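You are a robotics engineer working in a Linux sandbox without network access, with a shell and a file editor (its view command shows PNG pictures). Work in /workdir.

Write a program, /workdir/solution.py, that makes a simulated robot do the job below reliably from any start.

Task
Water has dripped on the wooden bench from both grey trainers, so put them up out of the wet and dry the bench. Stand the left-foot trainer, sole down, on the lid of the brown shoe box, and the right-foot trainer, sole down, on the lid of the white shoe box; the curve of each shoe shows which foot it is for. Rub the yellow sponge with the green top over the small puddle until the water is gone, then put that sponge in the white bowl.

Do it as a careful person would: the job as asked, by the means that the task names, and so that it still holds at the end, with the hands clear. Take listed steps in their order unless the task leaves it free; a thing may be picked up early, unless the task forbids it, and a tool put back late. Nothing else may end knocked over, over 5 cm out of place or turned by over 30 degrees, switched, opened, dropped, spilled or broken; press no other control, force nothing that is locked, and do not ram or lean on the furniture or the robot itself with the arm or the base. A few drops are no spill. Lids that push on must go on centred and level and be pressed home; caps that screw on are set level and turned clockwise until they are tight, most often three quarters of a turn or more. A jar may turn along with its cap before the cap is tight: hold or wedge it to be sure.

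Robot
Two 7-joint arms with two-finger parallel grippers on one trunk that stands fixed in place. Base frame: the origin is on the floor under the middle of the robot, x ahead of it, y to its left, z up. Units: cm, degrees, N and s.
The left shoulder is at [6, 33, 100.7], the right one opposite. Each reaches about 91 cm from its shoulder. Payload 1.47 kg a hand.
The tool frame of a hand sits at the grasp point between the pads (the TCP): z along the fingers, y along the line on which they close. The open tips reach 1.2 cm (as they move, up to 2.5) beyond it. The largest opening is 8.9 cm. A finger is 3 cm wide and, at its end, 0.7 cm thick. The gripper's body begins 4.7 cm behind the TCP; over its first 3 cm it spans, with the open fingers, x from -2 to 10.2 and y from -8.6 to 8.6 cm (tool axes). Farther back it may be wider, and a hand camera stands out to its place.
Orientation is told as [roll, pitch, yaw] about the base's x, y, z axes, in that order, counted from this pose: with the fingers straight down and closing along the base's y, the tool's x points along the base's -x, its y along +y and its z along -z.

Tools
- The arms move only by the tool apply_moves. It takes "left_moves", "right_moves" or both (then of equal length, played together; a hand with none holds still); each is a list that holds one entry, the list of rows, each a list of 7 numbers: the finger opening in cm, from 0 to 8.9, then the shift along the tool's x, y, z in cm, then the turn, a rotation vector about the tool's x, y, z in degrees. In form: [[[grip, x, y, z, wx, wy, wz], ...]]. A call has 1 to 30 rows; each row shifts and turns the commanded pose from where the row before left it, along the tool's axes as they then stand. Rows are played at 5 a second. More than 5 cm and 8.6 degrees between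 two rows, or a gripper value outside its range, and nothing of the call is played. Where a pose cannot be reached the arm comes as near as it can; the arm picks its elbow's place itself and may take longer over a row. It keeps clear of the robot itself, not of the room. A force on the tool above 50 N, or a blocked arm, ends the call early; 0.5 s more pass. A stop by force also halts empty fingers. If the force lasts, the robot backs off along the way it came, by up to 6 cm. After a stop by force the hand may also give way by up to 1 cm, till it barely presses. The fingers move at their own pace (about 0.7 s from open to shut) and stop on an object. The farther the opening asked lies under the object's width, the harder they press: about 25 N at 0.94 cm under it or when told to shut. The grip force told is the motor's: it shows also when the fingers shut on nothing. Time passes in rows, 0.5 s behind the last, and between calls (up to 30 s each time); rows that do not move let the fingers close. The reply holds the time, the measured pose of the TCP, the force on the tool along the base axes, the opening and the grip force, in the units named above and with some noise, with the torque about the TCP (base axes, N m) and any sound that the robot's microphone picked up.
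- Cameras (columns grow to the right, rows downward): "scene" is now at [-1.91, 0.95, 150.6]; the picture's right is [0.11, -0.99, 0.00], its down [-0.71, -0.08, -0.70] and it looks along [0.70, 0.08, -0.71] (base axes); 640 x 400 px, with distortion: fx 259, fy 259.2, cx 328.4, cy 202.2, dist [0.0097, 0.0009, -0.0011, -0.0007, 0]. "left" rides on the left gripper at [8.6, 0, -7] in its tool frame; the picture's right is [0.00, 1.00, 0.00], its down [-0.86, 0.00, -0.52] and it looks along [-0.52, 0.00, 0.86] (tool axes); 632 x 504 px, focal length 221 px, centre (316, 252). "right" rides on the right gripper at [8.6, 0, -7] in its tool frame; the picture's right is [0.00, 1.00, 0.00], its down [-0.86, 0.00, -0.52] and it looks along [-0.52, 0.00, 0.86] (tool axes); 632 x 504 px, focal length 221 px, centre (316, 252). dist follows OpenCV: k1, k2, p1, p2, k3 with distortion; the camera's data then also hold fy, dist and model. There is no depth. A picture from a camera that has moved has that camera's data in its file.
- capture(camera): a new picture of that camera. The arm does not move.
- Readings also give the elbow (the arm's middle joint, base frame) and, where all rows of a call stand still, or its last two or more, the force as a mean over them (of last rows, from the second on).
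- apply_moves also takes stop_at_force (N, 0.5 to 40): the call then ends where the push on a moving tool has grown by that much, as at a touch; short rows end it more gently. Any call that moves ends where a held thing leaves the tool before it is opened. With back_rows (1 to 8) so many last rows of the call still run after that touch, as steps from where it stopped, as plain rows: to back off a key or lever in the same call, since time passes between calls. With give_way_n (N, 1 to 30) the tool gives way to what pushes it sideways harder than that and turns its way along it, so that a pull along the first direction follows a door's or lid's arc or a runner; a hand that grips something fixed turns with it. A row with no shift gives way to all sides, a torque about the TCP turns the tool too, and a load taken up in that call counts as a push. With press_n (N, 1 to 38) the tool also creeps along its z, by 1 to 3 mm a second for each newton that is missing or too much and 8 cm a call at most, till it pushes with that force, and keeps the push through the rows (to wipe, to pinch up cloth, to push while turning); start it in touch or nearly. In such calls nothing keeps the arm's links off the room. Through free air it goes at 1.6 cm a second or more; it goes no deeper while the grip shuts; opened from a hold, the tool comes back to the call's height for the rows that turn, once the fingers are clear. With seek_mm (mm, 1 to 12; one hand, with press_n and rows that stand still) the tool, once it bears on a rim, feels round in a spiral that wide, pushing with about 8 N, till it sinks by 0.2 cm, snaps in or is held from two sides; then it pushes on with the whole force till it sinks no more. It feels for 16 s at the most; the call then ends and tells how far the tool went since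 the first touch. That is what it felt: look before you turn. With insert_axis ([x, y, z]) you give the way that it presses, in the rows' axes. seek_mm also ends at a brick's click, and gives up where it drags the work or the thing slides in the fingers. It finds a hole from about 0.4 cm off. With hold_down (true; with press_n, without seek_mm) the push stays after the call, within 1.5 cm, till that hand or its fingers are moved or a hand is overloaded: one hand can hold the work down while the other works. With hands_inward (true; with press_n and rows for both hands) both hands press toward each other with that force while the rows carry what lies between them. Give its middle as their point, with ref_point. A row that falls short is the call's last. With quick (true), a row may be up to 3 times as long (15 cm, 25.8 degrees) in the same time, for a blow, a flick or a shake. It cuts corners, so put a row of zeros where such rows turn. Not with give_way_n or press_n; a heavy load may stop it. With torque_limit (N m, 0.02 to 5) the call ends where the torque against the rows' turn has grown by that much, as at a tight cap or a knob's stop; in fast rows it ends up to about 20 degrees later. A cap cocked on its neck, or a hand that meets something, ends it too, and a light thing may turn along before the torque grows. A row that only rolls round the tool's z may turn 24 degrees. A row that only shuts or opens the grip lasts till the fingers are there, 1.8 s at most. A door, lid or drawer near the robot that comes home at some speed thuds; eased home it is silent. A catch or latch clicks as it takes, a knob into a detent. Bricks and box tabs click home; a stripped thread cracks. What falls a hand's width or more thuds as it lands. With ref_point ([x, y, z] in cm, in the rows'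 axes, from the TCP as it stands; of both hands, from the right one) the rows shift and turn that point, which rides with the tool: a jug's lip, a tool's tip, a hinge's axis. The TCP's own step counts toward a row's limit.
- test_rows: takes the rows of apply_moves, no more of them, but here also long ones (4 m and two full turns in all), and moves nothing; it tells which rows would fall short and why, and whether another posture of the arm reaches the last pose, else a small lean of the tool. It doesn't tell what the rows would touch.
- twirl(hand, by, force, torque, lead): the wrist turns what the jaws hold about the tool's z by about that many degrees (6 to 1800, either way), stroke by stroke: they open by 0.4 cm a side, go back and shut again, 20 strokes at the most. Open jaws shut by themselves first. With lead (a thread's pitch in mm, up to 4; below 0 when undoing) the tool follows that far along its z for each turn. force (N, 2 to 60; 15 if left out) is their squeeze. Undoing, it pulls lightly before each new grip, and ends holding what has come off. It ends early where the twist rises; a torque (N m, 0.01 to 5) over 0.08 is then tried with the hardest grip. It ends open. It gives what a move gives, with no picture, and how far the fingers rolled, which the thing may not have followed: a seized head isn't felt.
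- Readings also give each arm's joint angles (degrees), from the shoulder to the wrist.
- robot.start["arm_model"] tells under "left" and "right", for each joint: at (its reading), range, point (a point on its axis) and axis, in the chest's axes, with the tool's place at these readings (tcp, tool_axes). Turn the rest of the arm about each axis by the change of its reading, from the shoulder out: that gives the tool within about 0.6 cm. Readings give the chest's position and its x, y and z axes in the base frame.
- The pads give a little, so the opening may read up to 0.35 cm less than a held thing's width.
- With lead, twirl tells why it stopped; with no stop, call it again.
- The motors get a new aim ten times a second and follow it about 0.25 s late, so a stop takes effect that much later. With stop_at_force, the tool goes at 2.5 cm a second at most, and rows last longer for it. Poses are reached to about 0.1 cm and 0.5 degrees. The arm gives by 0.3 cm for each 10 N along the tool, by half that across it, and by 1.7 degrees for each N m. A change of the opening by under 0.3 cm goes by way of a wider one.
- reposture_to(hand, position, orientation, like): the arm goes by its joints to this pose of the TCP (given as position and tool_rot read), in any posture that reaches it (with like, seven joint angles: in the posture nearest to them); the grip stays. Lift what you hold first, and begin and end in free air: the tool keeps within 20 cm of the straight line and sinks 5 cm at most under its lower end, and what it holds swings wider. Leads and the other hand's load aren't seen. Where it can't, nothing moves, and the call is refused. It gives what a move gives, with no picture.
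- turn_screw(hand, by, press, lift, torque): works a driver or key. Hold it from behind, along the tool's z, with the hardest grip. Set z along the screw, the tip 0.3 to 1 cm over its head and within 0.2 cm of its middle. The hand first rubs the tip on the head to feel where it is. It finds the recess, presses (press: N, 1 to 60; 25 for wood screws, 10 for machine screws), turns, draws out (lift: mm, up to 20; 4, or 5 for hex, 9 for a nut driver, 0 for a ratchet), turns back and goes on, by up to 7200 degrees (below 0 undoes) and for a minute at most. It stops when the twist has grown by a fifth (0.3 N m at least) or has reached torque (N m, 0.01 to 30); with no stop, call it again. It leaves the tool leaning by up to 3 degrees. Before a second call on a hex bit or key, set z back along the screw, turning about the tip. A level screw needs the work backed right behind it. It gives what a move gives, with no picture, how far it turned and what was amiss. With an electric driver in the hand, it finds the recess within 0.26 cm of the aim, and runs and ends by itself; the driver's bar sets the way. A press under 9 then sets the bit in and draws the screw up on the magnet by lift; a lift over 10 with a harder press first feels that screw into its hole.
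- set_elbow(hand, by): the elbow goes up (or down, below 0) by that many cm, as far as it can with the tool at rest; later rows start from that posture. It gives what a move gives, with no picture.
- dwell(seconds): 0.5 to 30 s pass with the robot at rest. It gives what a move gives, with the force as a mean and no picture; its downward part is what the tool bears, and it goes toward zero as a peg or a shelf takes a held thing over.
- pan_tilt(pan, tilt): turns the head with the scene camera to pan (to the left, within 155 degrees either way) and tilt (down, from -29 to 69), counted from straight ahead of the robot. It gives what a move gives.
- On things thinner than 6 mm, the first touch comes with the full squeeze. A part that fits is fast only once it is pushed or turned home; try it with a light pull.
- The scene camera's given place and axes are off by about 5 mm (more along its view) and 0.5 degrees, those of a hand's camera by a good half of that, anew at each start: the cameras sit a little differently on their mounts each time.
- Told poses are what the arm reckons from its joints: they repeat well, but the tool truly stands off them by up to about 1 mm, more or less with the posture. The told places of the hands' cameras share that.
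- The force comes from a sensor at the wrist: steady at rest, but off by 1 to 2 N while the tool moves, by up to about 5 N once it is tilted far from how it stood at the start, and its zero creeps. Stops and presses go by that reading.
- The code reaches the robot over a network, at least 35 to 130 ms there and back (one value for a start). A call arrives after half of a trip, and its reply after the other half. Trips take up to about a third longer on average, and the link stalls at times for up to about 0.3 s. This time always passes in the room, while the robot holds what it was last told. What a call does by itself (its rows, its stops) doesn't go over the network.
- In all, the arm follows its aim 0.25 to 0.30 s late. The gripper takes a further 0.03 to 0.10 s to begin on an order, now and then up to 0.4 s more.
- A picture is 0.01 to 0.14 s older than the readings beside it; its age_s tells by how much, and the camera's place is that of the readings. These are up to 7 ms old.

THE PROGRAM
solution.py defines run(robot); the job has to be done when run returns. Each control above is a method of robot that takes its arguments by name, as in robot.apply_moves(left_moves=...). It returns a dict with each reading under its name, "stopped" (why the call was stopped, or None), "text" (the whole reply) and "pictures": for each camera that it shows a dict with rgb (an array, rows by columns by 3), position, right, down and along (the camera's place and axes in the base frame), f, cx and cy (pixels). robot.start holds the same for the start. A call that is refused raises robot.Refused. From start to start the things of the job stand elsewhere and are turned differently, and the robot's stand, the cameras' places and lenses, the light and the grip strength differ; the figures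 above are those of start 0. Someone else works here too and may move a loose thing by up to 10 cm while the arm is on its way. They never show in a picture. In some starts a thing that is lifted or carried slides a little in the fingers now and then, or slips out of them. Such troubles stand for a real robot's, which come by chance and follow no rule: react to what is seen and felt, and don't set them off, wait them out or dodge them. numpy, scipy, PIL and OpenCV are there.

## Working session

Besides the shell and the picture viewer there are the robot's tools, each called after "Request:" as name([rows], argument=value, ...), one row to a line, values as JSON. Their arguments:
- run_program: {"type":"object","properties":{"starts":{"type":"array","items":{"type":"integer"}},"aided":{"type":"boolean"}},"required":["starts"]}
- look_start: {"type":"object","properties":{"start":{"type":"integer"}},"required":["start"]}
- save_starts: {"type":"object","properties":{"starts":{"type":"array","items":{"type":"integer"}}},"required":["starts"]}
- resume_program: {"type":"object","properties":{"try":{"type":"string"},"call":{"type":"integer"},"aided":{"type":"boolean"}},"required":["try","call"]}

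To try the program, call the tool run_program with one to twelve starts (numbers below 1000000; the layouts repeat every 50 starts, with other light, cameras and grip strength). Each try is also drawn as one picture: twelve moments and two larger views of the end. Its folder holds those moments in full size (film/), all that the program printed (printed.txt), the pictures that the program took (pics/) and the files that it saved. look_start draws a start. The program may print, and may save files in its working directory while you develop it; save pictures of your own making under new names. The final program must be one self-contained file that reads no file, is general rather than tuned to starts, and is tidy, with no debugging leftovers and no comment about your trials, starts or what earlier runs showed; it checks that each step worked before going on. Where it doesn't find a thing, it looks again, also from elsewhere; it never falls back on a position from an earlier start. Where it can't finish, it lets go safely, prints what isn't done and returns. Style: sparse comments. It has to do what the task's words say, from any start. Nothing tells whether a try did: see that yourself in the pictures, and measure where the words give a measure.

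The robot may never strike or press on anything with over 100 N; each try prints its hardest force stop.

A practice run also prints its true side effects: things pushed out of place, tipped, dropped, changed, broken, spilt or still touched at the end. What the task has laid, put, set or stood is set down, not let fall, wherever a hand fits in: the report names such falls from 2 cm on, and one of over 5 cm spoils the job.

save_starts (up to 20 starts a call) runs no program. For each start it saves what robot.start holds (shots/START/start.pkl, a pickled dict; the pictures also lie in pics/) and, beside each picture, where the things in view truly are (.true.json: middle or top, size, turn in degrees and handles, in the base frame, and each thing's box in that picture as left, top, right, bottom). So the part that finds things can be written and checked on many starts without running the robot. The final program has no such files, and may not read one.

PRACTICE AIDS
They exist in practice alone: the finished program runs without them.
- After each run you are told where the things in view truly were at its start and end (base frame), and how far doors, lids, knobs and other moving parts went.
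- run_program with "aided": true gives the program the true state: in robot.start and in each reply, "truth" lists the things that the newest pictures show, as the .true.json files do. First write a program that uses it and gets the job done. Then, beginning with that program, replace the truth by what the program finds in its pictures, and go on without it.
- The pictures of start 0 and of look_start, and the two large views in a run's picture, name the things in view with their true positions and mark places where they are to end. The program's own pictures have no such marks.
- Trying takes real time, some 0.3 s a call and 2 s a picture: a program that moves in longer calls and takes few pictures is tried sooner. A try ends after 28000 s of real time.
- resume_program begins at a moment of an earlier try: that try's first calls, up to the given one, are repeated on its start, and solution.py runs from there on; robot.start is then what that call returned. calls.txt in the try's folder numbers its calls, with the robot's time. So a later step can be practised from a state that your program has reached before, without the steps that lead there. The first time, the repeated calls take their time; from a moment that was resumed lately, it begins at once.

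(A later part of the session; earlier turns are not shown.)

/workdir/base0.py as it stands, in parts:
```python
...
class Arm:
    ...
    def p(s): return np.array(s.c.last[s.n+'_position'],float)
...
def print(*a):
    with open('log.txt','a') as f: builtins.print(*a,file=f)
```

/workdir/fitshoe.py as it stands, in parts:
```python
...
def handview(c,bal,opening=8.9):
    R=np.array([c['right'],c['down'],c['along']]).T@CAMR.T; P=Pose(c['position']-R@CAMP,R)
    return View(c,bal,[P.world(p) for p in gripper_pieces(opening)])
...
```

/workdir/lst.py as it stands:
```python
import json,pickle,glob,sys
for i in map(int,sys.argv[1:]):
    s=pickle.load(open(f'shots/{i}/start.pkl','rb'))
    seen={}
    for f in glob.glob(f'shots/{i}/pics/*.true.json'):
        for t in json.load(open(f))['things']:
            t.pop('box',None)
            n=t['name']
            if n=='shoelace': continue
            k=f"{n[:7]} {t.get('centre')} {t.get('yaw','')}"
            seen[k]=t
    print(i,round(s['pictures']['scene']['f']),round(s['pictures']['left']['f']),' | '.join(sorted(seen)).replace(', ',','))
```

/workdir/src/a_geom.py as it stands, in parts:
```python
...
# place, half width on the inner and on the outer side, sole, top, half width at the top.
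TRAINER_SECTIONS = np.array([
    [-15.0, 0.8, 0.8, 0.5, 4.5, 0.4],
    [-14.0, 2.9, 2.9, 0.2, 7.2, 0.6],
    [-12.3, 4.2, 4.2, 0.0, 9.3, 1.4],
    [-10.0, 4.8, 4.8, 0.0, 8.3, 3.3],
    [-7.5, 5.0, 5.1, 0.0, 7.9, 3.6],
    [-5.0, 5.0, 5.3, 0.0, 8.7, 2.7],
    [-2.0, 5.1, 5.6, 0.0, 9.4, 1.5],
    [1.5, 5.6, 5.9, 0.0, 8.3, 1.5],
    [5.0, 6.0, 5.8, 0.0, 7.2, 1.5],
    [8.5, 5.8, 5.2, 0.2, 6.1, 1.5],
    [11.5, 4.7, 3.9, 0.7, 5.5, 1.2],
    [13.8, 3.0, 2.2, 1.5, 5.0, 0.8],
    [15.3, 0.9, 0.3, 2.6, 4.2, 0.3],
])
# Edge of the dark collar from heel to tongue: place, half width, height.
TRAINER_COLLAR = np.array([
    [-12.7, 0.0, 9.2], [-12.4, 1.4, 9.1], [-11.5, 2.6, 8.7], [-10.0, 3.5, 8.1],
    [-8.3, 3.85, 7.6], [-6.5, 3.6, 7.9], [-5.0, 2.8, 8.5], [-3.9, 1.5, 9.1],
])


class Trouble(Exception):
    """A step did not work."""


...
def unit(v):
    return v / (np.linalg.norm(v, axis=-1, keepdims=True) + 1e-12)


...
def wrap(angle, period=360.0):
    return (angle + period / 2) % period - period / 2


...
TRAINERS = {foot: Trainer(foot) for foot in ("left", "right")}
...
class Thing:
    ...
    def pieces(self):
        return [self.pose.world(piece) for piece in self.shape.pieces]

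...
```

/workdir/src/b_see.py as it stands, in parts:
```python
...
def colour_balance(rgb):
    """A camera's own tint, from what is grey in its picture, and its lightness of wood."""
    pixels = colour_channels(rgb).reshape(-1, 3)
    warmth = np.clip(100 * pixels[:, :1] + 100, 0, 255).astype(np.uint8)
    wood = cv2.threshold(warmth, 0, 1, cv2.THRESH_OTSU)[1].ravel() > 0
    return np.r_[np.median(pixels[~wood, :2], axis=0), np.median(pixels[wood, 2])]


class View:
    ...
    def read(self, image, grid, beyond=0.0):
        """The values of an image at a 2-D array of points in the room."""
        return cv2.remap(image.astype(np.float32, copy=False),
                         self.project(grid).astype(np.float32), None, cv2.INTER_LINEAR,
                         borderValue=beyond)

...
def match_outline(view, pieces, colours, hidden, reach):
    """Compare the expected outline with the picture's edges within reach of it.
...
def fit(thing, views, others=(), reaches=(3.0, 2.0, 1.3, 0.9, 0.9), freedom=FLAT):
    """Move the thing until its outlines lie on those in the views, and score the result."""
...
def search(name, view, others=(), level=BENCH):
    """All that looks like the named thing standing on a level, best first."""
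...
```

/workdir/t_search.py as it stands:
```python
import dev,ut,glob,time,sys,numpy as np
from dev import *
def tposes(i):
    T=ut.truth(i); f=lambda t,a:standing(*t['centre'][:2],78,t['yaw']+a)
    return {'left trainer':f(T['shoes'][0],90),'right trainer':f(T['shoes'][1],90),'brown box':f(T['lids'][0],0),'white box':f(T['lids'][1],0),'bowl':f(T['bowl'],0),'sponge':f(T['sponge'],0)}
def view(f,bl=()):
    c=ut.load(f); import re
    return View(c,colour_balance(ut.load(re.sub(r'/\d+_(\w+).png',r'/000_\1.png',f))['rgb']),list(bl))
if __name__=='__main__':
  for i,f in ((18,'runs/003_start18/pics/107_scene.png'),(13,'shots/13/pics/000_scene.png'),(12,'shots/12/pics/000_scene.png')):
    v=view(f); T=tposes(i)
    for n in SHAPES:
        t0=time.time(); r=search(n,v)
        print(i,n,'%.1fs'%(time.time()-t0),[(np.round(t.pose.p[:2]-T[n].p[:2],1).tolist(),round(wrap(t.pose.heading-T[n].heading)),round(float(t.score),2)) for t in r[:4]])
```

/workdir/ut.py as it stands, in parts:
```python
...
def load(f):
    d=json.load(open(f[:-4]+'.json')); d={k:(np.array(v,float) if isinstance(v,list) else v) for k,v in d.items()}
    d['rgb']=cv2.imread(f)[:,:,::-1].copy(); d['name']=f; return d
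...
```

View /workdir/v/a.png

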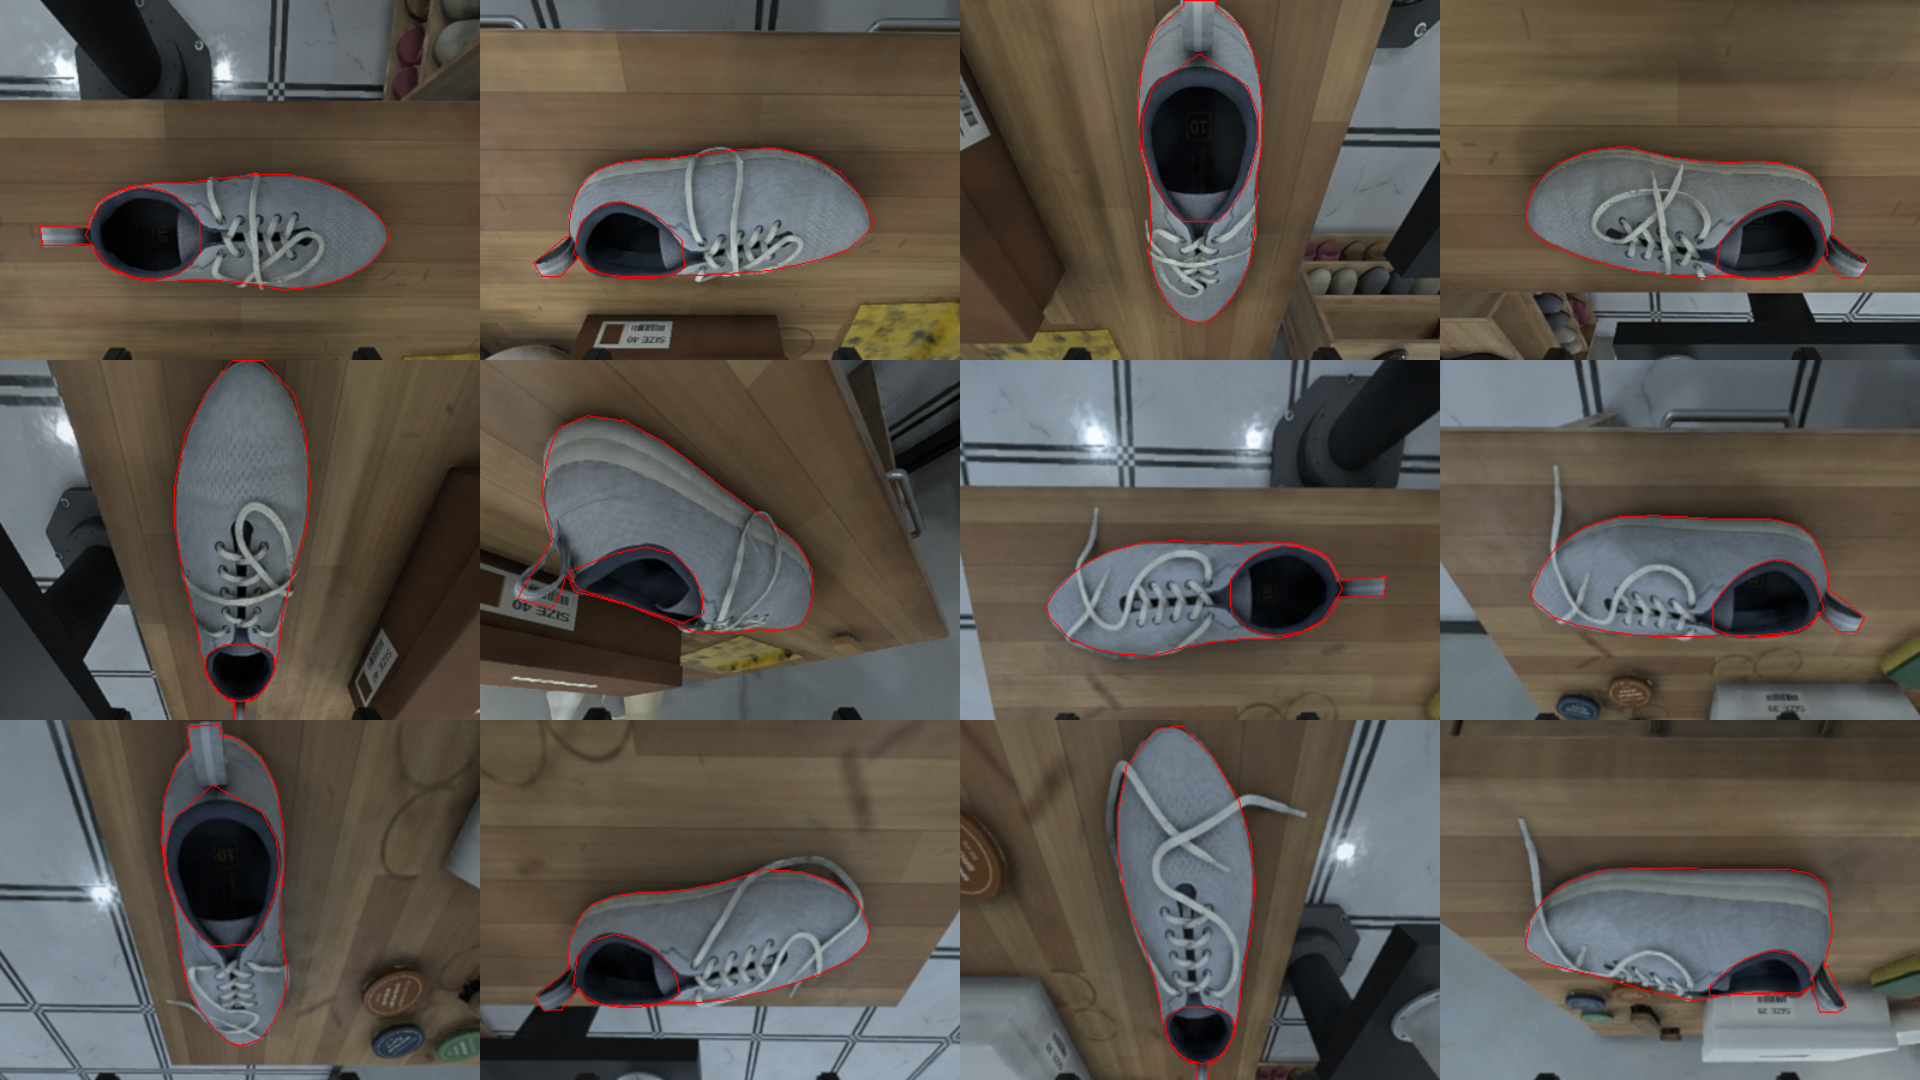

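```bash
cd /workdir && python3 - <<'EOF'
import re
s=open('src/a_geom.py').read()
a=s.index('TRAINER_SECTIONS = np.array(['); b=s.index('class Trouble')
s=s[:a]+'''TRAINER_SECTIONS = np.array([
    [-15.1, 1.1, 1.0, 0.6, 4.4, 0.5],
    [-14.0, 3.1, 3.0, 0.3, 7.2, 0.7],
    [-12.3, 4.3, 4.2, 0.1, 9.6, 1.5],
    [-10.0, 4.8, 4.8, 0.1, 8.4, 3.5],
    [-7.5, 5.0, 5.1, 0.2, 8.1, 3.8],
    [-5.0, 4.9, 5.3, 0.2, 8.8, 2.8],
    [-2.0, 5.1, 5.7, 0.2, 9.6, 1.8],
    [1.5, 5.6, 6.1, 0.2, 8.7, 2.3],
    [5.0, 6.3, 6.2, 0.2, 7.7, 2.2],
    [8.5, 6.0, 5.6, 0.7, 6.5, 2.0],
    [11.5, 5.1, 4.3, 1.4, 5.9, 1.5],
    [13.8, 3.7, 2.4, 2.2, 5.3, 1.1],
    [15.4, 1.4, 0.4, 3.0, 4.3, 0.3],
])
# Edge of the dark collar from heel to tongue: place, half width, height.
TRAINER_COLLAR = np.array([
    [-12.8, 0.0, 9.3], [-12.4, 1.4, 9.3], [-11.7, 2.8, 8.7], [-10.1, 3.7, 7.9],
    [-8.3, 4.0, 7.6], [-6.5, 3.7, 7.9], [-4.9, 2.9, 8.5], [-3.4, 1.4, 9.3],
])


'''+s[b:]
open('src/a_geom.py','w').write(s)
EOF
cat src/a_geom.py src/b_see.py > dev.py
cat > t_foot.py <<'EOF'
from fitshoe import *
from t_search import tposes
import glob,re
def misfit(t,v):
    f=match_outline(v,t.pieces(),t.shape.outlines[0][1],v.hidden,1.0)[2]
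    return np.nanmean(np.minimum(abs(f-np.nanmedian(f)),0.4))
fs=[f for f in sorted(glob.glob('runs/*/pics/*.png')) if 'scene' not in f and '000_' not in f]+sorted(glob.glob('shots/*/pics/000_[lr]*.png'))
for f in fs:
    i=int(re.search(r'(start|shots/)(\d+)',f)[2]); c=ut.load(f); T=tposes(i)
    v=None
    for n in('left','right'):
        t=Thing(TRAINERS[n],T[n+' trainer']); d=c['position']-t.middle
        if unit(d)[2]<0.7: continue
        v=v or handview(c,colour_balance(ut.load(re.sub(r'/\d+_(\w+).png',r'/000_\1.png',f))['rgb']))
        a=fit(t,[v]); b=fit(Thing(TRAINERS['left' if n=='right' else 'right'],t.pose),[v])
        if a.seen<.85 or a.score<.4: continue
        print(f[-32:],n,'d %.0f el %.2f'%(np.linalg.norm(d),unit(d)[2]),(a.pose.p-t.pose.p)[:2].round(1),'%.1f  score %.3f %.3f  mis %.3f %.3f'%(wrap(a.pose.heading-t.pose.heading),a.score,a.score-b.score,misfit(a,v),misfit(b,v)-misfit(a,v)))
EOF
python3 t_foot.py
```

```text
ns/003_start18/pics/006_left.png left d 27 el 1.00 [-0.2 -0. ] 0.4  score 0.892 0.107  mis 0.080 0.138
ns/003_start18/pics/010_left.png left d 27 el 0.85 [-0.2 -0.1] 0.0  score 0.855 0.052  mis 0.087 0.080
ns/003_start18/pics/013_left.png left d 27 el 0.85 [-0.1 -0.3] -0.1  score 0.922 0.047  mis 0.083 0.063
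ns/003_start18/pics/016_left.png left d 27 el 0.84 [ 0.  -0.3] 0.2  score 0.906 0.091  mis 0.068 0.118
ns/003_start18/pics/020_left.png left d 27 el 0.84 [ 0.2 -0.2] 0.6  score 0.921 0.086  mis 0.090 0.099
ns/003_start18/pics/023_left.png left d 27 el 0.85 [ 0.3 -0.1] 0.5  score 0.896 0.084  mis 0.070 0.120
ns/003_start18/pics/026_left.png left d 27 el 0.85 [0.1 0.1] 0.6  score 0.903 0.115  mis 0.064 0.149
ns/003_start18/pics/030_left.png left d 27 el 0.85 [0.  0.1] 0.4  score 0.880 0.132  mis 0.072 0.178
s/003_start18/pics/059_right.png right d 27 el 1.00 [ 0.4 -0.8] 0.3  score 0.820 0.079  mis 0.095 0.119
s/003_start18/pics/062_right.png right d 27 el 0.85 [ 0.4 -0.7] -0.1  score 0.882 0.067  mis 0.093 0.080
s/003_start18/pics/065_right.png right d 27 el 0.85 [-0.1 -0.6] -0.0  score 0.899 0.046  mis 0.095 0.085
s/003_start18/pics/069_right.png right d 27 el 0.85 [-0.5 -0.3] -0.2  score 0.848 0.058  mis 0.108 0.082
s/003_start18/pics/072_right.png right d 27 el 0.85 [-0.5  0.2] -0.5  score 0.873 0.069  mis 0.128 0.059
s/003_start18/pics/075_right.png right d 27 el 0.85 [-0.2  0.6] -0.3  score 0.811 0.082  mis 0.113 0.101
s/003_start18/pics/079_right.png right d 27 el 0.85 [0.3 0.6] -0.5  score 0.839 0.080  mis 0.129 0.091
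s/003_start18/pics/082_right.png right d 27 el 0.85 [0.8 0.3] -0.1  score 0.691 0.076  mis 0.115 0.119
shots/0/pics/000_right.png right d 54 el 0.79 [0.3 0.3] -0.1  score 0.869 0.054  mis 0.085 0.105
shots/1/pics/000_left.png left d 52 el 0.86 [-0.3  0.1] 0.0  score 0.743 0.020  mis 0.094 0.072
shots/1/pics/000_right.png right d 60 el 0.77 [ 0.6 -0.3] -1.2  score 0.738 0.019  mis 0.112 0.092
shots/10/pics/000_left.png left d 46 el 0.91 [-0.2 -0.3] 0.9  score 0.881 0.083  mis 0.079 0.137
shots/10/pics/000_right.png right d 41 el 0.88 [-0.1  0.2] -0.3  score 0.873 0.080  mis 0.131 0.093
shots/11/pics/000_left.png left d 48 el 0.79 [-0.1  0.2] 0.5  score 0.881 0.021  mis 0.095 0.082
shots/11/pics/000_right.png right d 56 el 0.75 [-0.5 -0.1] -0.5  score 0.944 0.050  mis 0.096 0.118
shots/12/pics/000_left.png left d 52 el 0.87 [ 0.5 -0.1] -0.5  score 0.933 0.048  mis 0.092 0.097
shots/12/pics/000_right.png right d 50 el 0.81 [0.4 0.7] 0.2  score 0.915 0.074  mis 0.138 0.100
shots/13/pics/000_left.png left d 48 el 0.93 [-0.1 -0.3] -0.5  score 0.855 0.042  mis 0.080 0.131
shots/13/pics/000_right.png right d 47 el 0.84 [ 0.1 -0.5] -0.6  score 0.797 0.017  mis 0.133 0.094
shots/14/pics/000_left.png left d 55 el 0.82 [-0.5  0.2] 0.7  score 0.942 0.051  mis 0.093 0.101
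shots/14/pics/000_right.png right d 51 el 0.77 [ 0.2 -0.1] -1.0  score 0.874 0.026  mis 0.119 0.059
shots/15/pics/000_left.png left d 54 el 0.85 [ 0.1 -0.3] -0.2  score 0.886 0.043  mis 0.074 0.107
shots/16/pics/000_left.png left d 57 el 0.75 [-0.2 -0.3] -0.3  score 0.759 0.030  mis 0.116 0.083
shots/16/pics/000_right.png right d 49 el 0.77 [0.1 0.2] -0.1  score 0.934 0.059  mis 0.056 0.147
shots/17/pics/000_left.png left d 48 el 0.76 [-0.3 -0.4] 0.8  score 0.918 0.042  mis 0.109 0.080
shots/17/pics/000_right.png right d 56 el 0.80 [0.1 0. ] -0.2  score 0.936 0.029  mis 0.093 0.098
shots/18/pics/000_left.png left d 52 el 0.85 [-0.2  0. ] 0.0  score 0.938 0.049  mis 0.091 0.087
shots/18/pics/000_right.png right d 57 el 0.76 [ 0.4 -1.1] -0.4  score 0.915 0.042  mis 0.102 0.117
shots/19/pics/000_left.png left d 47 el 0.87 [ 0.  -0.3] 0.3  score 0.885 0.060  mis 0.077 0.113
shots/19/pics/000_right.png right d 48 el 0.89 [0.6 0. ] 0.3  score 0.822 0.045  mis 0.104 0.123
shots/2/pics/000_left.png left d 46 el 0.87 [-0.2 -0. ] 0.5  score 0.839 0.053  mis 0.087 0.108
shots/2/pics/000_right.png right d 50 el 0.78 [ 0.2 -0.5] -1.4  score 0.879 0.029  mis 0.130 0.077
shots/3/pics/000_left.png left d 51 el 0.77 [0.3 0. ] 0.4  score 0.910 0.042  mis 0.086 0.093
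shots/3/pics/000_right.png right d 52 el 0.83 [0.  0.2] 0.1  score 0.907 0.055  mis 0.064 0.139
shots/4/pics/000_left.png left d 52 el 0.81 [-0.1  0. ] 0.5  score 0.941 0.083  mis 0.083 0.125
shots/5/pics/000_left.png left d 55 el 0.71 [0.2 0.2] 0.7  score 0.900 0.050  mis 0.097 0.087
shots/5/pics/000_right.png right d 50 el 0.73 [-0.2  0.2] 0.0  score 0.925 0.028  mis 0.116 0.075
shots/6/pics/000_left.png left d 44 el 0.81 [0.  0.3] 0.2  score 0.871 0.058  mis 0.078 0.106
shots/6/pics/000_right.png right d 42 el 0.86 [ 0.1 -0.1] 0.8  score 0.843 0.059  mis 0.063 0.143
shots/7/pics/000_left.png left d 51 el 0.74 [-0.3 -0. ] 1.1  score 0.688 0.025  mis 0.111 0.065
shots/7/pics/000_right.png right d 55 el 0.77 [0.6 0.2] 0.2  score 0.934 0.043  mis 0.080 0.112
shots/8/pics/000_left.png left d 47 el 0.82 [-0.  -0.5] -0.4  score 0.927 0.075  mis 0.063 0.138
shots/8/pics/000_right.png right d 49 el 0.90 [-0.2 -0.2] 0.1  score 0.814 0.037  mis 0.099 0.115
shots/9/pics/000_left.png left d 51 el 0.75 [ 0.2 -0.2] 0.3  score 0.757 0.022  mis 0.103 0.084
```

```bash
cd /workdir && python3 - <<'EOF'
from t_search import *
for i in range(20):
    T=tposes(i); print(i,' | '.join('%s %.0f %.0f %.0f'%(n[:5],*p.p[:2],p.heading) for n,p in T.items()))
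import pickle
s=pickle.load(open('shots/10/start.pkl','rb'))
print([k for k in s]); print(s['arm_model']['left'])
EOF
python3 lst.py 6 8 10 19; cat runs/005_start10/calls.txt | cut -c1-150 | head -60; cat runs/005_start10/printed.txt | cut -c1-260 | head -40
```

```text
0 left  54 46 87 | right 54 -34 -76 | brown 82 31 -90 | white 82 -23 -90 | bowl 85 4 -90 | spong 70 7 90
1 left  51 26 96 | right 54 -45 -86 | brown 77 21 -90 | white 77 -33 -90 | bowl 80 -6 -90 | spong 60 3 -166
2 left  39 36 81 | right 43 -45 -109 | brown 72 26 -90 | white 72 -28 -90 | bowl 75 -1 -90 | spong 56 -12 96
3 left  47 42 124 | right 48 -38 -74 | brown 77 21 -90 | white 77 -33 -90 | bowl 80 -6 -90 | spong 63 -4 160
4 left  53 30 30 | right 55 -52 -116 | brown 82 21 -90 | white 82 -33 -90 | bowl 85 -6 -90 | spong 65 5 180
5 left  56 42 74 | right 55 -34 -104 | brown 82 26 -90 | white 82 -28 -90 | bowl 85 -1 -90 | spong 70 3 98
6 left  33 45 84 | right 32 -34 -99 | brown 62 31 -90 | white 62 -23 -90 | bowl 83 -1 -97 | spong 46 6 91
7 left  57 34 100 | right 56 -35 -73 | brown 82 26 -90 | white 82 -28 -90 | bowl 85 -1 -90 | spong 66 9 -113
8 left  35 44 77 | right 33 -36 -99 | brown 62 31 -90 | white 62 -23 -90 | bowl 88 4 88 | spong 45 10 89
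9 left  54 33 82 | right 47 -59 -111 | brown 77 21 -90 | white 77 -33 -90 | bowl 82 -6 -3 | spong 66 -6 98
10 left  32 37 87 | right 26 -30 -93 | brown 62 31 -90 | white 62 -23 -90 | bowl 87 2 87 | spong 47 10 175
11 left  50 35 64 | right 43 -48 -100 | brown 77 26 -90 | white 77 -28 -90 | bowl 80 -1 -90 | spong 61 -4 112
12 left  40 36 112 | right 42 -43 -47 | brown 72 21 -90 | white 72 -33 -90 | bowl 75 -6 -90 | spong 60 -11 -98
13 left  38 26 105 | right 44 -47 -106 | brown 72 21 -90 | white 72 -33 -90 | bowl 75 -6 -90 | spong 56 -22 97
14 left  50 37 78 | right 54 -34 -90 | brown 82 26 -90 | white 82 -28 -90 | bowl 85 -1 -90 | spong 69 3 119
15 left  46 35 70 | right 50 -49 -118 | brown 77 26 -90 | white 77 -28 -90 | bowl 80 -1 -90 | spong 60 -12 -144
16 left  56 41 84 | right 56 -28 -61 | brown 82 31 -90 | white 82 -23 -90 | bowl 85 4 -90 | spong 66 6 174
17 left  57 25 62 | right 48 -44 -111 | brown 82 21 -90 | white 82 -33 -90 | bowl 85 -6 -90 | spong 67 -1 -153
18 left  49 32 90 | right 47 -50 -86 | brown 77 26 -90 | white 77 -28 -90 | bowl 80 -1 -90 | spong 61 -13 -114
19 left  38 35 102 | right 40 -33 -78 | brown 67 26 -90 | white 67 -28 -90 | bowl 90 -4 -7 | spong 69 -1 106
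['stopped', 'text', 'time_s', 'left_position', 'left_tool_rot', 'left_ft_force', 'left_moment', 'left_opening', 'left_finger_force', 'left_joint angles', 'left_elbow', 'right_position', 'right_tool_rot', 'right_ft_force', 'right_moment', 'right_opening', 'right_finger_force', 'right_joint angles', 'right_elbow', 'chest position', 'chest axes', 'head pan, tilt', 'pictures', 'arm_model']
{'at': [67.83, -31.22, -25.8, 104.96, -13.28, 103.28, -137.59], 'range': [[-175.0, 175.0], [-116.0, 118.0], [-175.0, 175.0], [-3.0, 181.0], [-175.0, 175.0], [-95.0, 178.0], [-175.0, 175.0]], 'point': [[6.0, 33.0, 0.0], [6.0, 33.0, 0.0], [0.27, 47.06, 25.06], [3.91, 44.18, 27.51], [28.51, 24.27, 42.73], [28.51, 24.27, 42.73], [34.12, 19.15, 33.03]], 'axis': [[0.0, 0.0, -1.0], [0.9261, 0.3773, 0.0], [0.1956, -0.48, -0.8552], [0.6934, 0.6844, -0.2256], [-0.7205, 0.6541, -0.2301], [0.6726, 0.74, -0.0021], [0.0011, 0.0018, 1.0]], 'slides': [False, False, False, False, False, False, False], 'tcp': [34.11, 19.12, 18.05], 'tool_axes': [[-1.0, -0.0026, 0.0011], [-0.0026, 1.0, -0.0018], [-0.0011, -0.0018, -1.0]]}
6 253 221 box lid [62.0,-23.0,88.2] -90.0 | box lid [62.0,31.0,88.2] -90.0 | serving [83.3,-1.2,82.0] -97.0 | shoe bo [62.0,-23.0,83.8] -90.0 | shoe bo [62.0,31.0,83.8] -90.0 | sponge [45.5,6.4,79.6]  | trainer [31.8,-34.2,83.8] 171.0 | trainer [32.6,45.0,83.8] -6.0
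8 274 221 box lid [62.0,-23.0,88.2] -90.0 | box lid [62.0,31.0,88.2] -90.0 | serving [87.8,3.6,82.0] 88.0 | sponge [45.4,10.4,79.6]  | trainer [32.9,-35.6,83.8] 171.0 | trainer [35.3,43.8,83.8] -13.0
10 309 221 box lid [62.0,-23.0,88.2] -90.0 | box lid [62.0,31.0,88.2] -90.0 | serving [87.3,2.1,82.0] 87.0 | shoe bo [62.0,-23.0,83.8] -90.0 | sponge [47.0,9.6,79.6]  | trainer [26.4,-30.4,83.8] 177.0 | trainer [32.3,37.1,83.8] -3.0
19 292 221 box lid [67.0,-28.0,88.2] -90.0 | box lid [67.0,26.0,88.2] -90.0 | serving [89.8,-3.5,82.0] -7.0 | sponge [68.8,-1.3,79.6]  | trainer [38.1,35.4,83.8] 12.0 | trainer [40.0,-33.4,83.8] -168.0
1 4.4 s apply_moves
2 8.0 s apply_moves
3 9.0 s apply_moves
4 9.0 s capture
5 12.4 s apply_moves
6 12.4 s capture
7 13.7 s apply_moves
8 13.7 s capture
9 16.3 s apply_moves
10 17.8 s dwell
11 17.9 s capture
12 17.9 s capture
13 21.0 s apply_moves
14 21.1 s capture
15 21.1 s capture
16 23.7 s apply_moves
17 23.8 s capture
18 25.0 s apply_moves
19 28.3 s apply_moves
20 28.4 s capture
21 30.5 s apply_moves
22 33.3 s apply_moves
23 37.7 s apply_moves
24 41.5 s apply_moves
25 42.4 s apply_moves
26 42.5 s capture
27 46.1 s apply_moves
28 46.2 s capture
29 47.4 s apply_moves
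30 47.4 s capture
31 49.9 s apply_moves
32 51.5 s dwell
33 51.5 s capture
34 51.6 s capture
35 55.0 s apply_moves
36 55.0 s capture
37 55.1 s capture
38 57.8 s apply_moves
39 57.9 s capture
40 59.2 s apply_moves
41 62.6 s apply_moves
42 62.7 s capture
43 64.7 s apply_moves
44 68.0 s apply_moves
45 69.1 s pan_tilt
46 69.1 s capture
47 73.7 s apply_moves
48 73.7 s capture
49 74.9 s apply_moves
50 75.0 s capture
51 77.4 s apply_moves
52 77.4 s capture
53 79.4 s apply_moves
54 81.2 s apply_moves
55 82.4 s apply_moves
56 82.4 s capture
57 83.4 s apply_moves
58 83.4 s capture
59 85.0 s apply_moves
60 85.0 s capture
down left t 12.4 p [35.71, 28.94, 84.35] r [10.3, 0.3, -93.1] F [0.2, 0.1, 0.3] M [-0.02, 0.03, -0.01] o 3.6 0.0 q [-8.5, -30.3, 21.3, 169.2, 17.6, 30.3, 83.4]
shut left t 13.7 p [35.75, 28.91, 84.37] r [10.5, 0.6, -93.0] F [-1.7, 0.4, 4.1] M [-0.12, -0.09, 0.05] o 0.8 27.6 q [-8.5, -30.4, 21.6, 169.3, 17.5, 30.0, 83.8]
shut [([32.1, 37.1, 83.8], -2.0, 1, [77.9, 89.7])]
  stopped: stopped in row 9 (left hand): the held thing left the tool; the commanded pose is now the measured one
up left t 17.8 p [35.74, 29.04, 100.69] r [10.0, -0.4, -92.9] F [0.3, 0.0, 0.2] M [0.0, 0.04, 0.01] o 0.0 23.1 q [-10.7, -46.3, 14.5, 149.7, 12.4, 66.0, 83.3]
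up [([33.8, 36.8, 83.8], -2.0, 0, [78.0, 89.6])]
over left t 21.0 p [63.28, 23.0, 100.26] r [9.7, 0.1, -90.1] F [-0.2, -0.2, -0.2] M [0.02, -0.04, 0.0] o 0.0 22.2 q [-12.7, 14.4, 26.3, 97.2, -9.7, 60.6, 106.3]
over [([33.8, 36.8, 83.8], -2.0, 0, [78.0, 89.6])]
set left t 23.7 p [63.31, 22.99, 95.34] r [10.2, -0.3, -90.1] F [-0.2, 0.0, 0.0] M [-0.01, -0.03, -0.01] o 0.0 22.6 q [-12.4, 16.1, 25.3, 103.4, -10.8, 52.2, 107.3]
set [([33.8, 36.8, 83.8], -2.0, 0, [78.0, 89.6])]
out [([33.8, 36.8, 83.8], -2.0, 0, [78.0, 89.6])]
park left t 33.3 p [22.03, 62.0, 118.16] r [0.0, 0.0, -150.1] F [-0.3, 0.2, 0.3] M [-0.04, -0.06, 0.0] o 3.6 0.1 q [2.8, -35.9, -38.3, 103.1, -22.1, 105.3, -6.0]
down right t 46.1 p [30.68, -22.52, 84.36] r [-10.3, 0.0, 87.2] F [0.1, -0.1, -0.2] M [0.0, 0.02, -0.01] o 3.6 0.0 q [-8.3, -46.5, 45.2, 172.1, 40.2, 42.1, 91.9]
shut right t 47.4 p [30.69, -22.55, 84.36] r [-10.5, 0.0, 87.0] F [-0.4, 0.1, -0.2] M [-0.08, -0.1, -0.07] o 0.8 27.5 q [-8.2, -46.6, 45.3, 172.2, 40.2, 41.9, 92.2]
shut [([26.1, -30.3, 83.8], 176.0, 1, [77.8, 89.7])]
up right t 51.5 p [30.69, -22.68, 101.27] r [-9.8, -0.4, 86.9] F [-0.6, 0.0, -3.9] M [0.21, -0.21, 0.0] o 0.6 27.7 q [-13.3, -59.4, 27.2, 150.8, 23.2, 76.1, 92.7]
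up [([26.5, -30.6, 100.5], 178.0, 3, [94.4, 106.7])]
over right t 55.0 p [63.42, -14.89, 100.34] r [-9.9, 0.2, 90.1] F [-1.0, 0.3, -1.4] M [0.27, -0.1, -0.11] o 0.6 27.3 q [-23.1, 25.4, 52.2, 90.3, -26.6, 66.2, 123.9]
over [([59.6, -23.0, 99.6], -179.0, 3, [93.4, 105.8])]
  stopped: stopped in row 11 (right hand): the force on the tool changed by as much as was asked; the commanded pose now lies on the row's line, as far along as the tool got
set right t 57.8 p [63.29, -15.02, 96.29] r [-10.0, 0.1, 89.9] F [-0.5, -0.7, -1.3] M [0.18, -0.12, -0.01] o 0.6 27.5 q [-22.8, 26.2, 50.1, 95.7, -27.7, 60.0, 125.2]
set [([59.5, -23.2, 95.6], -179.0, 2, [89.5, 101.7])]
out [([59.8, -23.2, 95.7], -180.0, 0, [89.9, 101.5])]
park right t 68.0 p [22.01, -62.02, 118.01] r [-0.1, -0.4, 150.2] F [-0.3, -0.4, -0.7] M [0.05, -0.03, -0.02] o 3.6 0.1 q [-7.8, -31.4, -33.8, 103.6, -17.3, 103.1, -11.6]
above left t 77.4 p [46.93, 9.54, 95.24] r [0.1, 0.1, 175.1] F [-0.2, 0.0, -0.2] M [-0.01, -0.02, -0.01] o 8.0 0.1 q [7.0, 1.3, 23.0, 118.1, -0.6, 60.6, 25.4]
[{'name': 'sponge', 'centre': [47.0, 9.6, 79.6], 'corners': [[51.7, 12.2, 78.3], [42.8, 13.0, 79.7], [42.3, 7.0, 78.3], [51.2, 6.2, 78.3]], 'top_z': 81.2}]
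5.4 left t 82.4 p [46.97, 9.59, 81.33] r [0.0, -0.2, 174.6] F [-0.5, 0.2, 2.3] M [-0.04, -0.03, 0.0] o 5.6 5.2 q [8.8, 15.0, 21.2, 127.1, -8.4, 39.4, 30.4]
[{'name': 'sponge', 'centre': [47.0, 9.6, 79.6], 'corners': [[51.7, 12.2, 78.3], [42.9, 13.0, 78.3], [42.3, 7.0, 78.3], [51.2, 6.2, 78.3]], 'top_z': 81.2}]
5.0 left t 83.4 p [46.99, 9.56, 81.38] r [0.0, -0.1, 174.6] F [-0.7, 0.2, 3.0] M [0.0, -0.01, 0.0] o 5.12 6.7 q [8.8, 15.0, 21.2, 127.1, -8.4, 39.4, 30.4]
[{'name': 'sponge', 'centre': [47.1, 9.6, 79.6], 'corners': [[51.7, 12.2, 78.3], [42.9, 13.0, 78.3], [42.4, 7.0, 78.3], [51.2, 6.2, 79.9]], 'top_z': 81.2}]
4.6 left t 85.0 p [46.98, 9.57, 81.4] r [0.1, 0.1, 174.7] F [-0.4, 0.0, 3.8] M [0.02, -0.03, 0.0] o 4.8 7.4 q [8.7, 14.8, 21.2, 127.3, -8.4, 39.0, 30.5]
[{'name': 'sponge', 'centre': [47.1, 9.6, 79.6], 'corners': [[51.7, 12.2, 78.3], [42.9, 13.0, 78.3], [42.4, 7.0, 78.3], [51.2, 6.2, 78.3]], 'top_z': 81.2}]
up left t 85.8 p [47.03, 9.68, 84.95] r [0.1, -0.4, 175.1] F [-0.1, 0.5, -0.7] M [-0.07, 0.0, 0.0] o 4.76 6.5 q [7.9, 10.7, 22.0, 125.6, -5.2, 45.0, 28.5]
[{'name': 'sponge', 'centre': [47.1, 9.7, 82.9], 'corners': [[51.7, 12.5, 81.6], [43.0, 13.2, 81.6], [42.5, 7.0, 81.6], [51.2, 6.3, 81.6]], 'top_z': 84.6}]
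  stopped: stopped in row 8 (left hand): the force on the tool changed by as much as was asked; the commanded pose now lies on the row's line, as far along as the tool got
touch left t 89.7 p [36.03, -4.09, 81.64] r [0.3, 0.0, -179.8] F [-0.2, 0.1, 1.1] M [0.01, -0.02, -0.01] o 4.76 7.1 q [23.9, 16.0, 27.4, 126.1, -11.0, 39.9, 59.1]
[{'name': 'sponge', 'centre': [36.2, -4.0, 79.7], 'corners': [[40.6, -7.1, 78.4], [40.5, -0.9, 78.4], [31.8, -1.0, 78.4], [31.8, -7.1, 78.4]], 'top_z': 81.3}]
stroke left t 93.1 p [36.02, 11.74, 81.31] r [0.3, 0.3, -179.8] F [-0.4, -3.1, 4.5] M [-0.06, -0.04, 0.01] o 4.8 7.4 q [12.5, -3.3, 22.9, 149.6, 2.6, 33.0, 33.5]
[{'name': 'sponge', 'centre': [36.1, 11.7, 79.6], 'corners': [[40.6, 8.6, 78.4], [40.5, 14.8, 80.8], [31.8, 14.7, 80.8], [31.8, 8.6, 78.4]], 'top_z': 81.2}]
look left t 95.6 p [27.02, 3.99, 88.05] r [-0.4, -0.3, 179.8] F [-0.3, 0.5, -0.1] M [-0.08, -0.03, -0.01] o 4.76 6.2 q [21.7, -16.3, 32.1, 146.5, 11.5, 48.5, 44.8]
```

```bash
cd /workdir && ls src && sed -n 20,45p src/a_geom.py; ls runs/00[6-9]*; cat runs/008_start0/log.txt 2>/dev/null | cut -c1-230 | head -30
```

```text
a_geom.py
b_see.py
SPONGE_SIZES = ((9.0, 6.0, 3.2), (9.0, 3.2, 6.2), (6.0, 3.2, 9.2))

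# Cross-sections of a trainer from heel to toe:
# place, half width on the inner and on the outer side, sole, top, half width at the top.
TRAINER_SECTIONS = np.array([
    [-15.1, 1.1, 1.0, 0.6, 4.4, 0.5],
    [-14.0, 3.1, 3.0, 0.3, 7.2, 0.7],
    [-12.3, 4.3, 4.2, 0.1, 9.6, 1.5],
    [-10.0, 4.8, 4.8, 0.1, 8.4, 3.5],
    [-7.5, 5.0, 5.1, 0.2, 8.1, 3.8],
    [-5.0, 4.9, 5.3, 0.2, 8.8, 2.8],
    [-2.0, 5.1, 5.7, 0.2, 9.6, 1.8],
    [1.5, 5.6, 6.1, 0.2, 8.7, 2.3],
    [5.0, 6.3, 6.2, 0.2, 7.7, 2.2],
    [8.5, 6.0, 5.6, 0.7, 6.5, 2.0],
    [11.5, 5.1, 4.3, 1.4, 5.9, 1.5],
    [13.8, 3.7, 2.4, 2.2, 5.3, 1.1],
    [15.4, 1.4, 0.4, 3.0, 4.3, 0.3],
])
# Edge of the dark collar from heel to tongue: place, half width, height.
TRAINER_COLLAR = np.array([
    [-12.8, 0.0, 9.3], [-12.4, 1.4, 9.3], [-11.7, 2.8, 8.7], [-10.1, 3.7, 7.9],
    [-8.3, 4.0, 7.6], [-6.5, 3.7, 7.9], [-4.9, 2.9, 8.5], [-3.4, 1.4, 9.3],
])


runs/006_start10:
calls.txt
film
film.png
log.txt
pics
printed.txt
solution.py

runs/006_start3:
calls.txt
film
film.png
log.txt
pics
printed.txt
solution.py

runs/006_start7:
calls.txt
film
film.png
log.txt
pics
printed.txt
solution.py

runs/007_start11:
calls.txt
film
film.png
log.txt
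pics
printed.txt
solution.py

runs/007_start3:
calls.txt
film
film.png
log.txt
pics
printed.txt
solution.py

runs/007_start7:
calls.txt
film
film.png
log.txt
pics
printed.txt
solution.py

runs/008_start0:
calls.txt
film
film.png
log.txt
pics
printed.txt
solution.py

runs/008_start18:
calls.txt
film
film.png
log.txt
pics
printed.txt
solution.py

runs/009_start0:
calls.txt
film
film.png
log.txt
pics
printed.txt
solution.py
w.pkl

runs/009_start13:
calls.txt
film
film.png
log.txt
pics
printed.txt
solution.py
w.pkl
  stopped: stopped in row 10 (left hand): the force on the tool changed by as much as was asked; the commanded pose now lies on the row's line, as far along as the tool got
press left t 17.4 p [69.37, 7.15, 83.44] r [-0.2, 25.2, 179.7] F [-0.1, -0.1, 1.9] M [0.01, 0.04, 0.02] o 0.0 18.7 q [26.2, 36.8, -3.2, 96.4, -19.5, 25.0, 39.9]
[{'name': 'sponge', 'centre': [70.4, 7.2, 79.6], 'corners': [[73.4, 2.7, 78.3], [73.4, 11.7, 78.3], [67.4, 11.7, 78.3], [67.4, 2.7, 78.3]], 'top_z': 81.2}]
dragged left t 19.5 p [63.73, 7.16, 83.45] r [-0.1, 24.9, -179.8] F [-0.7, -0.3, 2.9] M [0.02, -0.06, 0.02] o 0.0 19.0 q [30.8, 28.6, -6.1, 109.7, -22.7, 20.9, 46.0]
[{'name': 'sponge', 'centre': [66.9, 7.2, 81.2], 'corners': [[68.9, 2.5, 82.6], [68.8, 11.9, 82.7], [64.8, 11.8, 79.9], [64.9, 2.5, 79.9]], 'top_z': 84.6}]
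up left t 21.6 p [63.82, 7.28, 95.25] r [0.4, 24.8, -179.6] F [0.2, 0.1, -0.3] M [-0.02, 0.0, 0.0] o 0.0 20.5 q [28.3, 17.8, -2.1, 104.8, -16.9, 36.1, 38.5]
[{'name': 'sponge', 'centre': [65.7, 7.2, 81.3], 'corners': [[67.3, 2.5, 79.4], [67.2, 11.8, 79.3], [64.2, 11.8, 83.2], [64.3, 2.5, 83.1]], 'top_z': 84.5}]
shut left t 30.2 p [65.7, 7.94, 81.48] r [-0.4, 32.8, 90.1] F [0.3, -0.4, -0.4] M [0.03, 0.03, -0.01] o 4.55 0.1 q [-10.4, 44.4, 31.6, 92.9, 16.1, 40.7, -89.6]
[{'name': 'sponge', 'centre': [65.7, 7.2, 81.3], 'corners': [[67.3, 2.5, 79.4], [67.2, 11.8, 79.3], [64.2, 11.8, 83.2], [64.3, 2.5, 83.1]], 'top_z': 84.5}]
carry left t 35.1 p [64.99, 3.93, 96.87] r [0.5, 33.5, 160.2] F [0.0, -0.3, -0.3] M [0.02, -0.02, 0.03] o 4.55 0.1 q [23.6, 17.1, 3.0, 108.8, -10.9, 21.2, 15.3]
[{'name': 'sponge', 'centre': [65.7, 7.2, 81.3], 'corners': [[67.3, 2.5, 79.4], [67.2, 11.8, 79.3], [64.2, 11.8, 83.2], [64.3, 2.5, 83.1]], 'top_z': 84.5}]
over left t 37.6 p [83.99, 4.36, 92.08] r [-0.2, 32.8, 159.7] F [0.1, -0.6, -0.3] M [0.06, -0.01, 0.06] o 4.55 0.1 q [18.0, 61.5, 5.3, 43.6, -6.3, 42.3, 2.4]
[{'name': 'sponge', 'centre': [65.7, 7.2, 81.3], 'corners': [[67.3, 2.5, 79.4], [67.2, 11.8, 79.3], [64.2, 11.8, 83.2], [64.3, 2.5, 83.1]], 'top_z': 84.5}]
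in left t 41.8 p [83.96, 4.28, 81.91] r [0.3, 32.9, 160.0] F [-0.2, 0.0, -0.1] M [-0.01, -0.03, 0.02] o 4.55 0.2 q [17.9, 68.3, 4.9, 48.0, -6.5, 31.0, 2.9]
[{'name': 'sponge', 'centre': [65.7, 7.2, 81.3], 'corners': [[67.3, 2.5, 79.4], [67.2, 11.8, 79.3], [64.2, 11.8, 83.2], [64.3, 2.5, 83.1]], 'top_z': 84.5}]
open left t 43.1 p [83.96, 4.29, 81.9] r [0.3, 32.9, 160.0] F [-0.2, -0.1, 0.1] M [0.01, -0.02, 0.03] o 6.96 0.2 q [17.9, 68.3, 4.9, 48.0, -6.5, 31.0, 2.9]
[{'name': 'sponge', 'centre': [65.7, 7.2, 81.3], 'corners': [[67.3, 2.5, 79.4], [67.2, 11.8, 79.3], [64.2, 11.8, 83.2], [64.3, 2.5, 83.1]], 'top_z': 84.5}]
out left t 45.1 p [80.89, 4.32, 91.84] r [0.0, 33.1, 159.9] F [0.4, -0.3, -0.3] M [0.02, 0.03, 0.03] o 6.96 0.2 q [18.1, 50.5, 4.8, 63.7, -6.7, 32.9, 4.4]
[{'name': 'sponge', 'centre': [65.7, 7.2, 81.3], 'corners': [[67.3, 2.5, 79.4], [67.2, 11.8, 79.3], [64.2, 11.8, 83.2], [64.3, 2.5, 83.1]], 'top_z': 84.5}]
 left t 51.3 p [68.18, 8.07, 103.91] r [-0.4, 44.8, 158.1] F [0.2, -0.7, 0.0] M [0.05, -0.01, 0.08] o 6.96 0.1 q [15.2, 12.2, 6.7, 110.9, -6.0, 12.2, 4.7]
time_s: 52.2
left_position: [68.14, 8.06, 103.85]
left_tool_rot: [-0.3, 44.9, 158.1]
left_ft_force: [0.0, -0.3, -0.4]
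left_moment: [0.01, -0.03, 0.05]
left_opening: 6.96
left_finger_force: 0.1
left_joint angles: [15.1, 12.1, 6.8, 111.1, -5.9, 12.0, 4.6]
left_elbow: [16.71, 29.5, 128.29]
left hand out of reach, approached as far as the arm can: row 1
```

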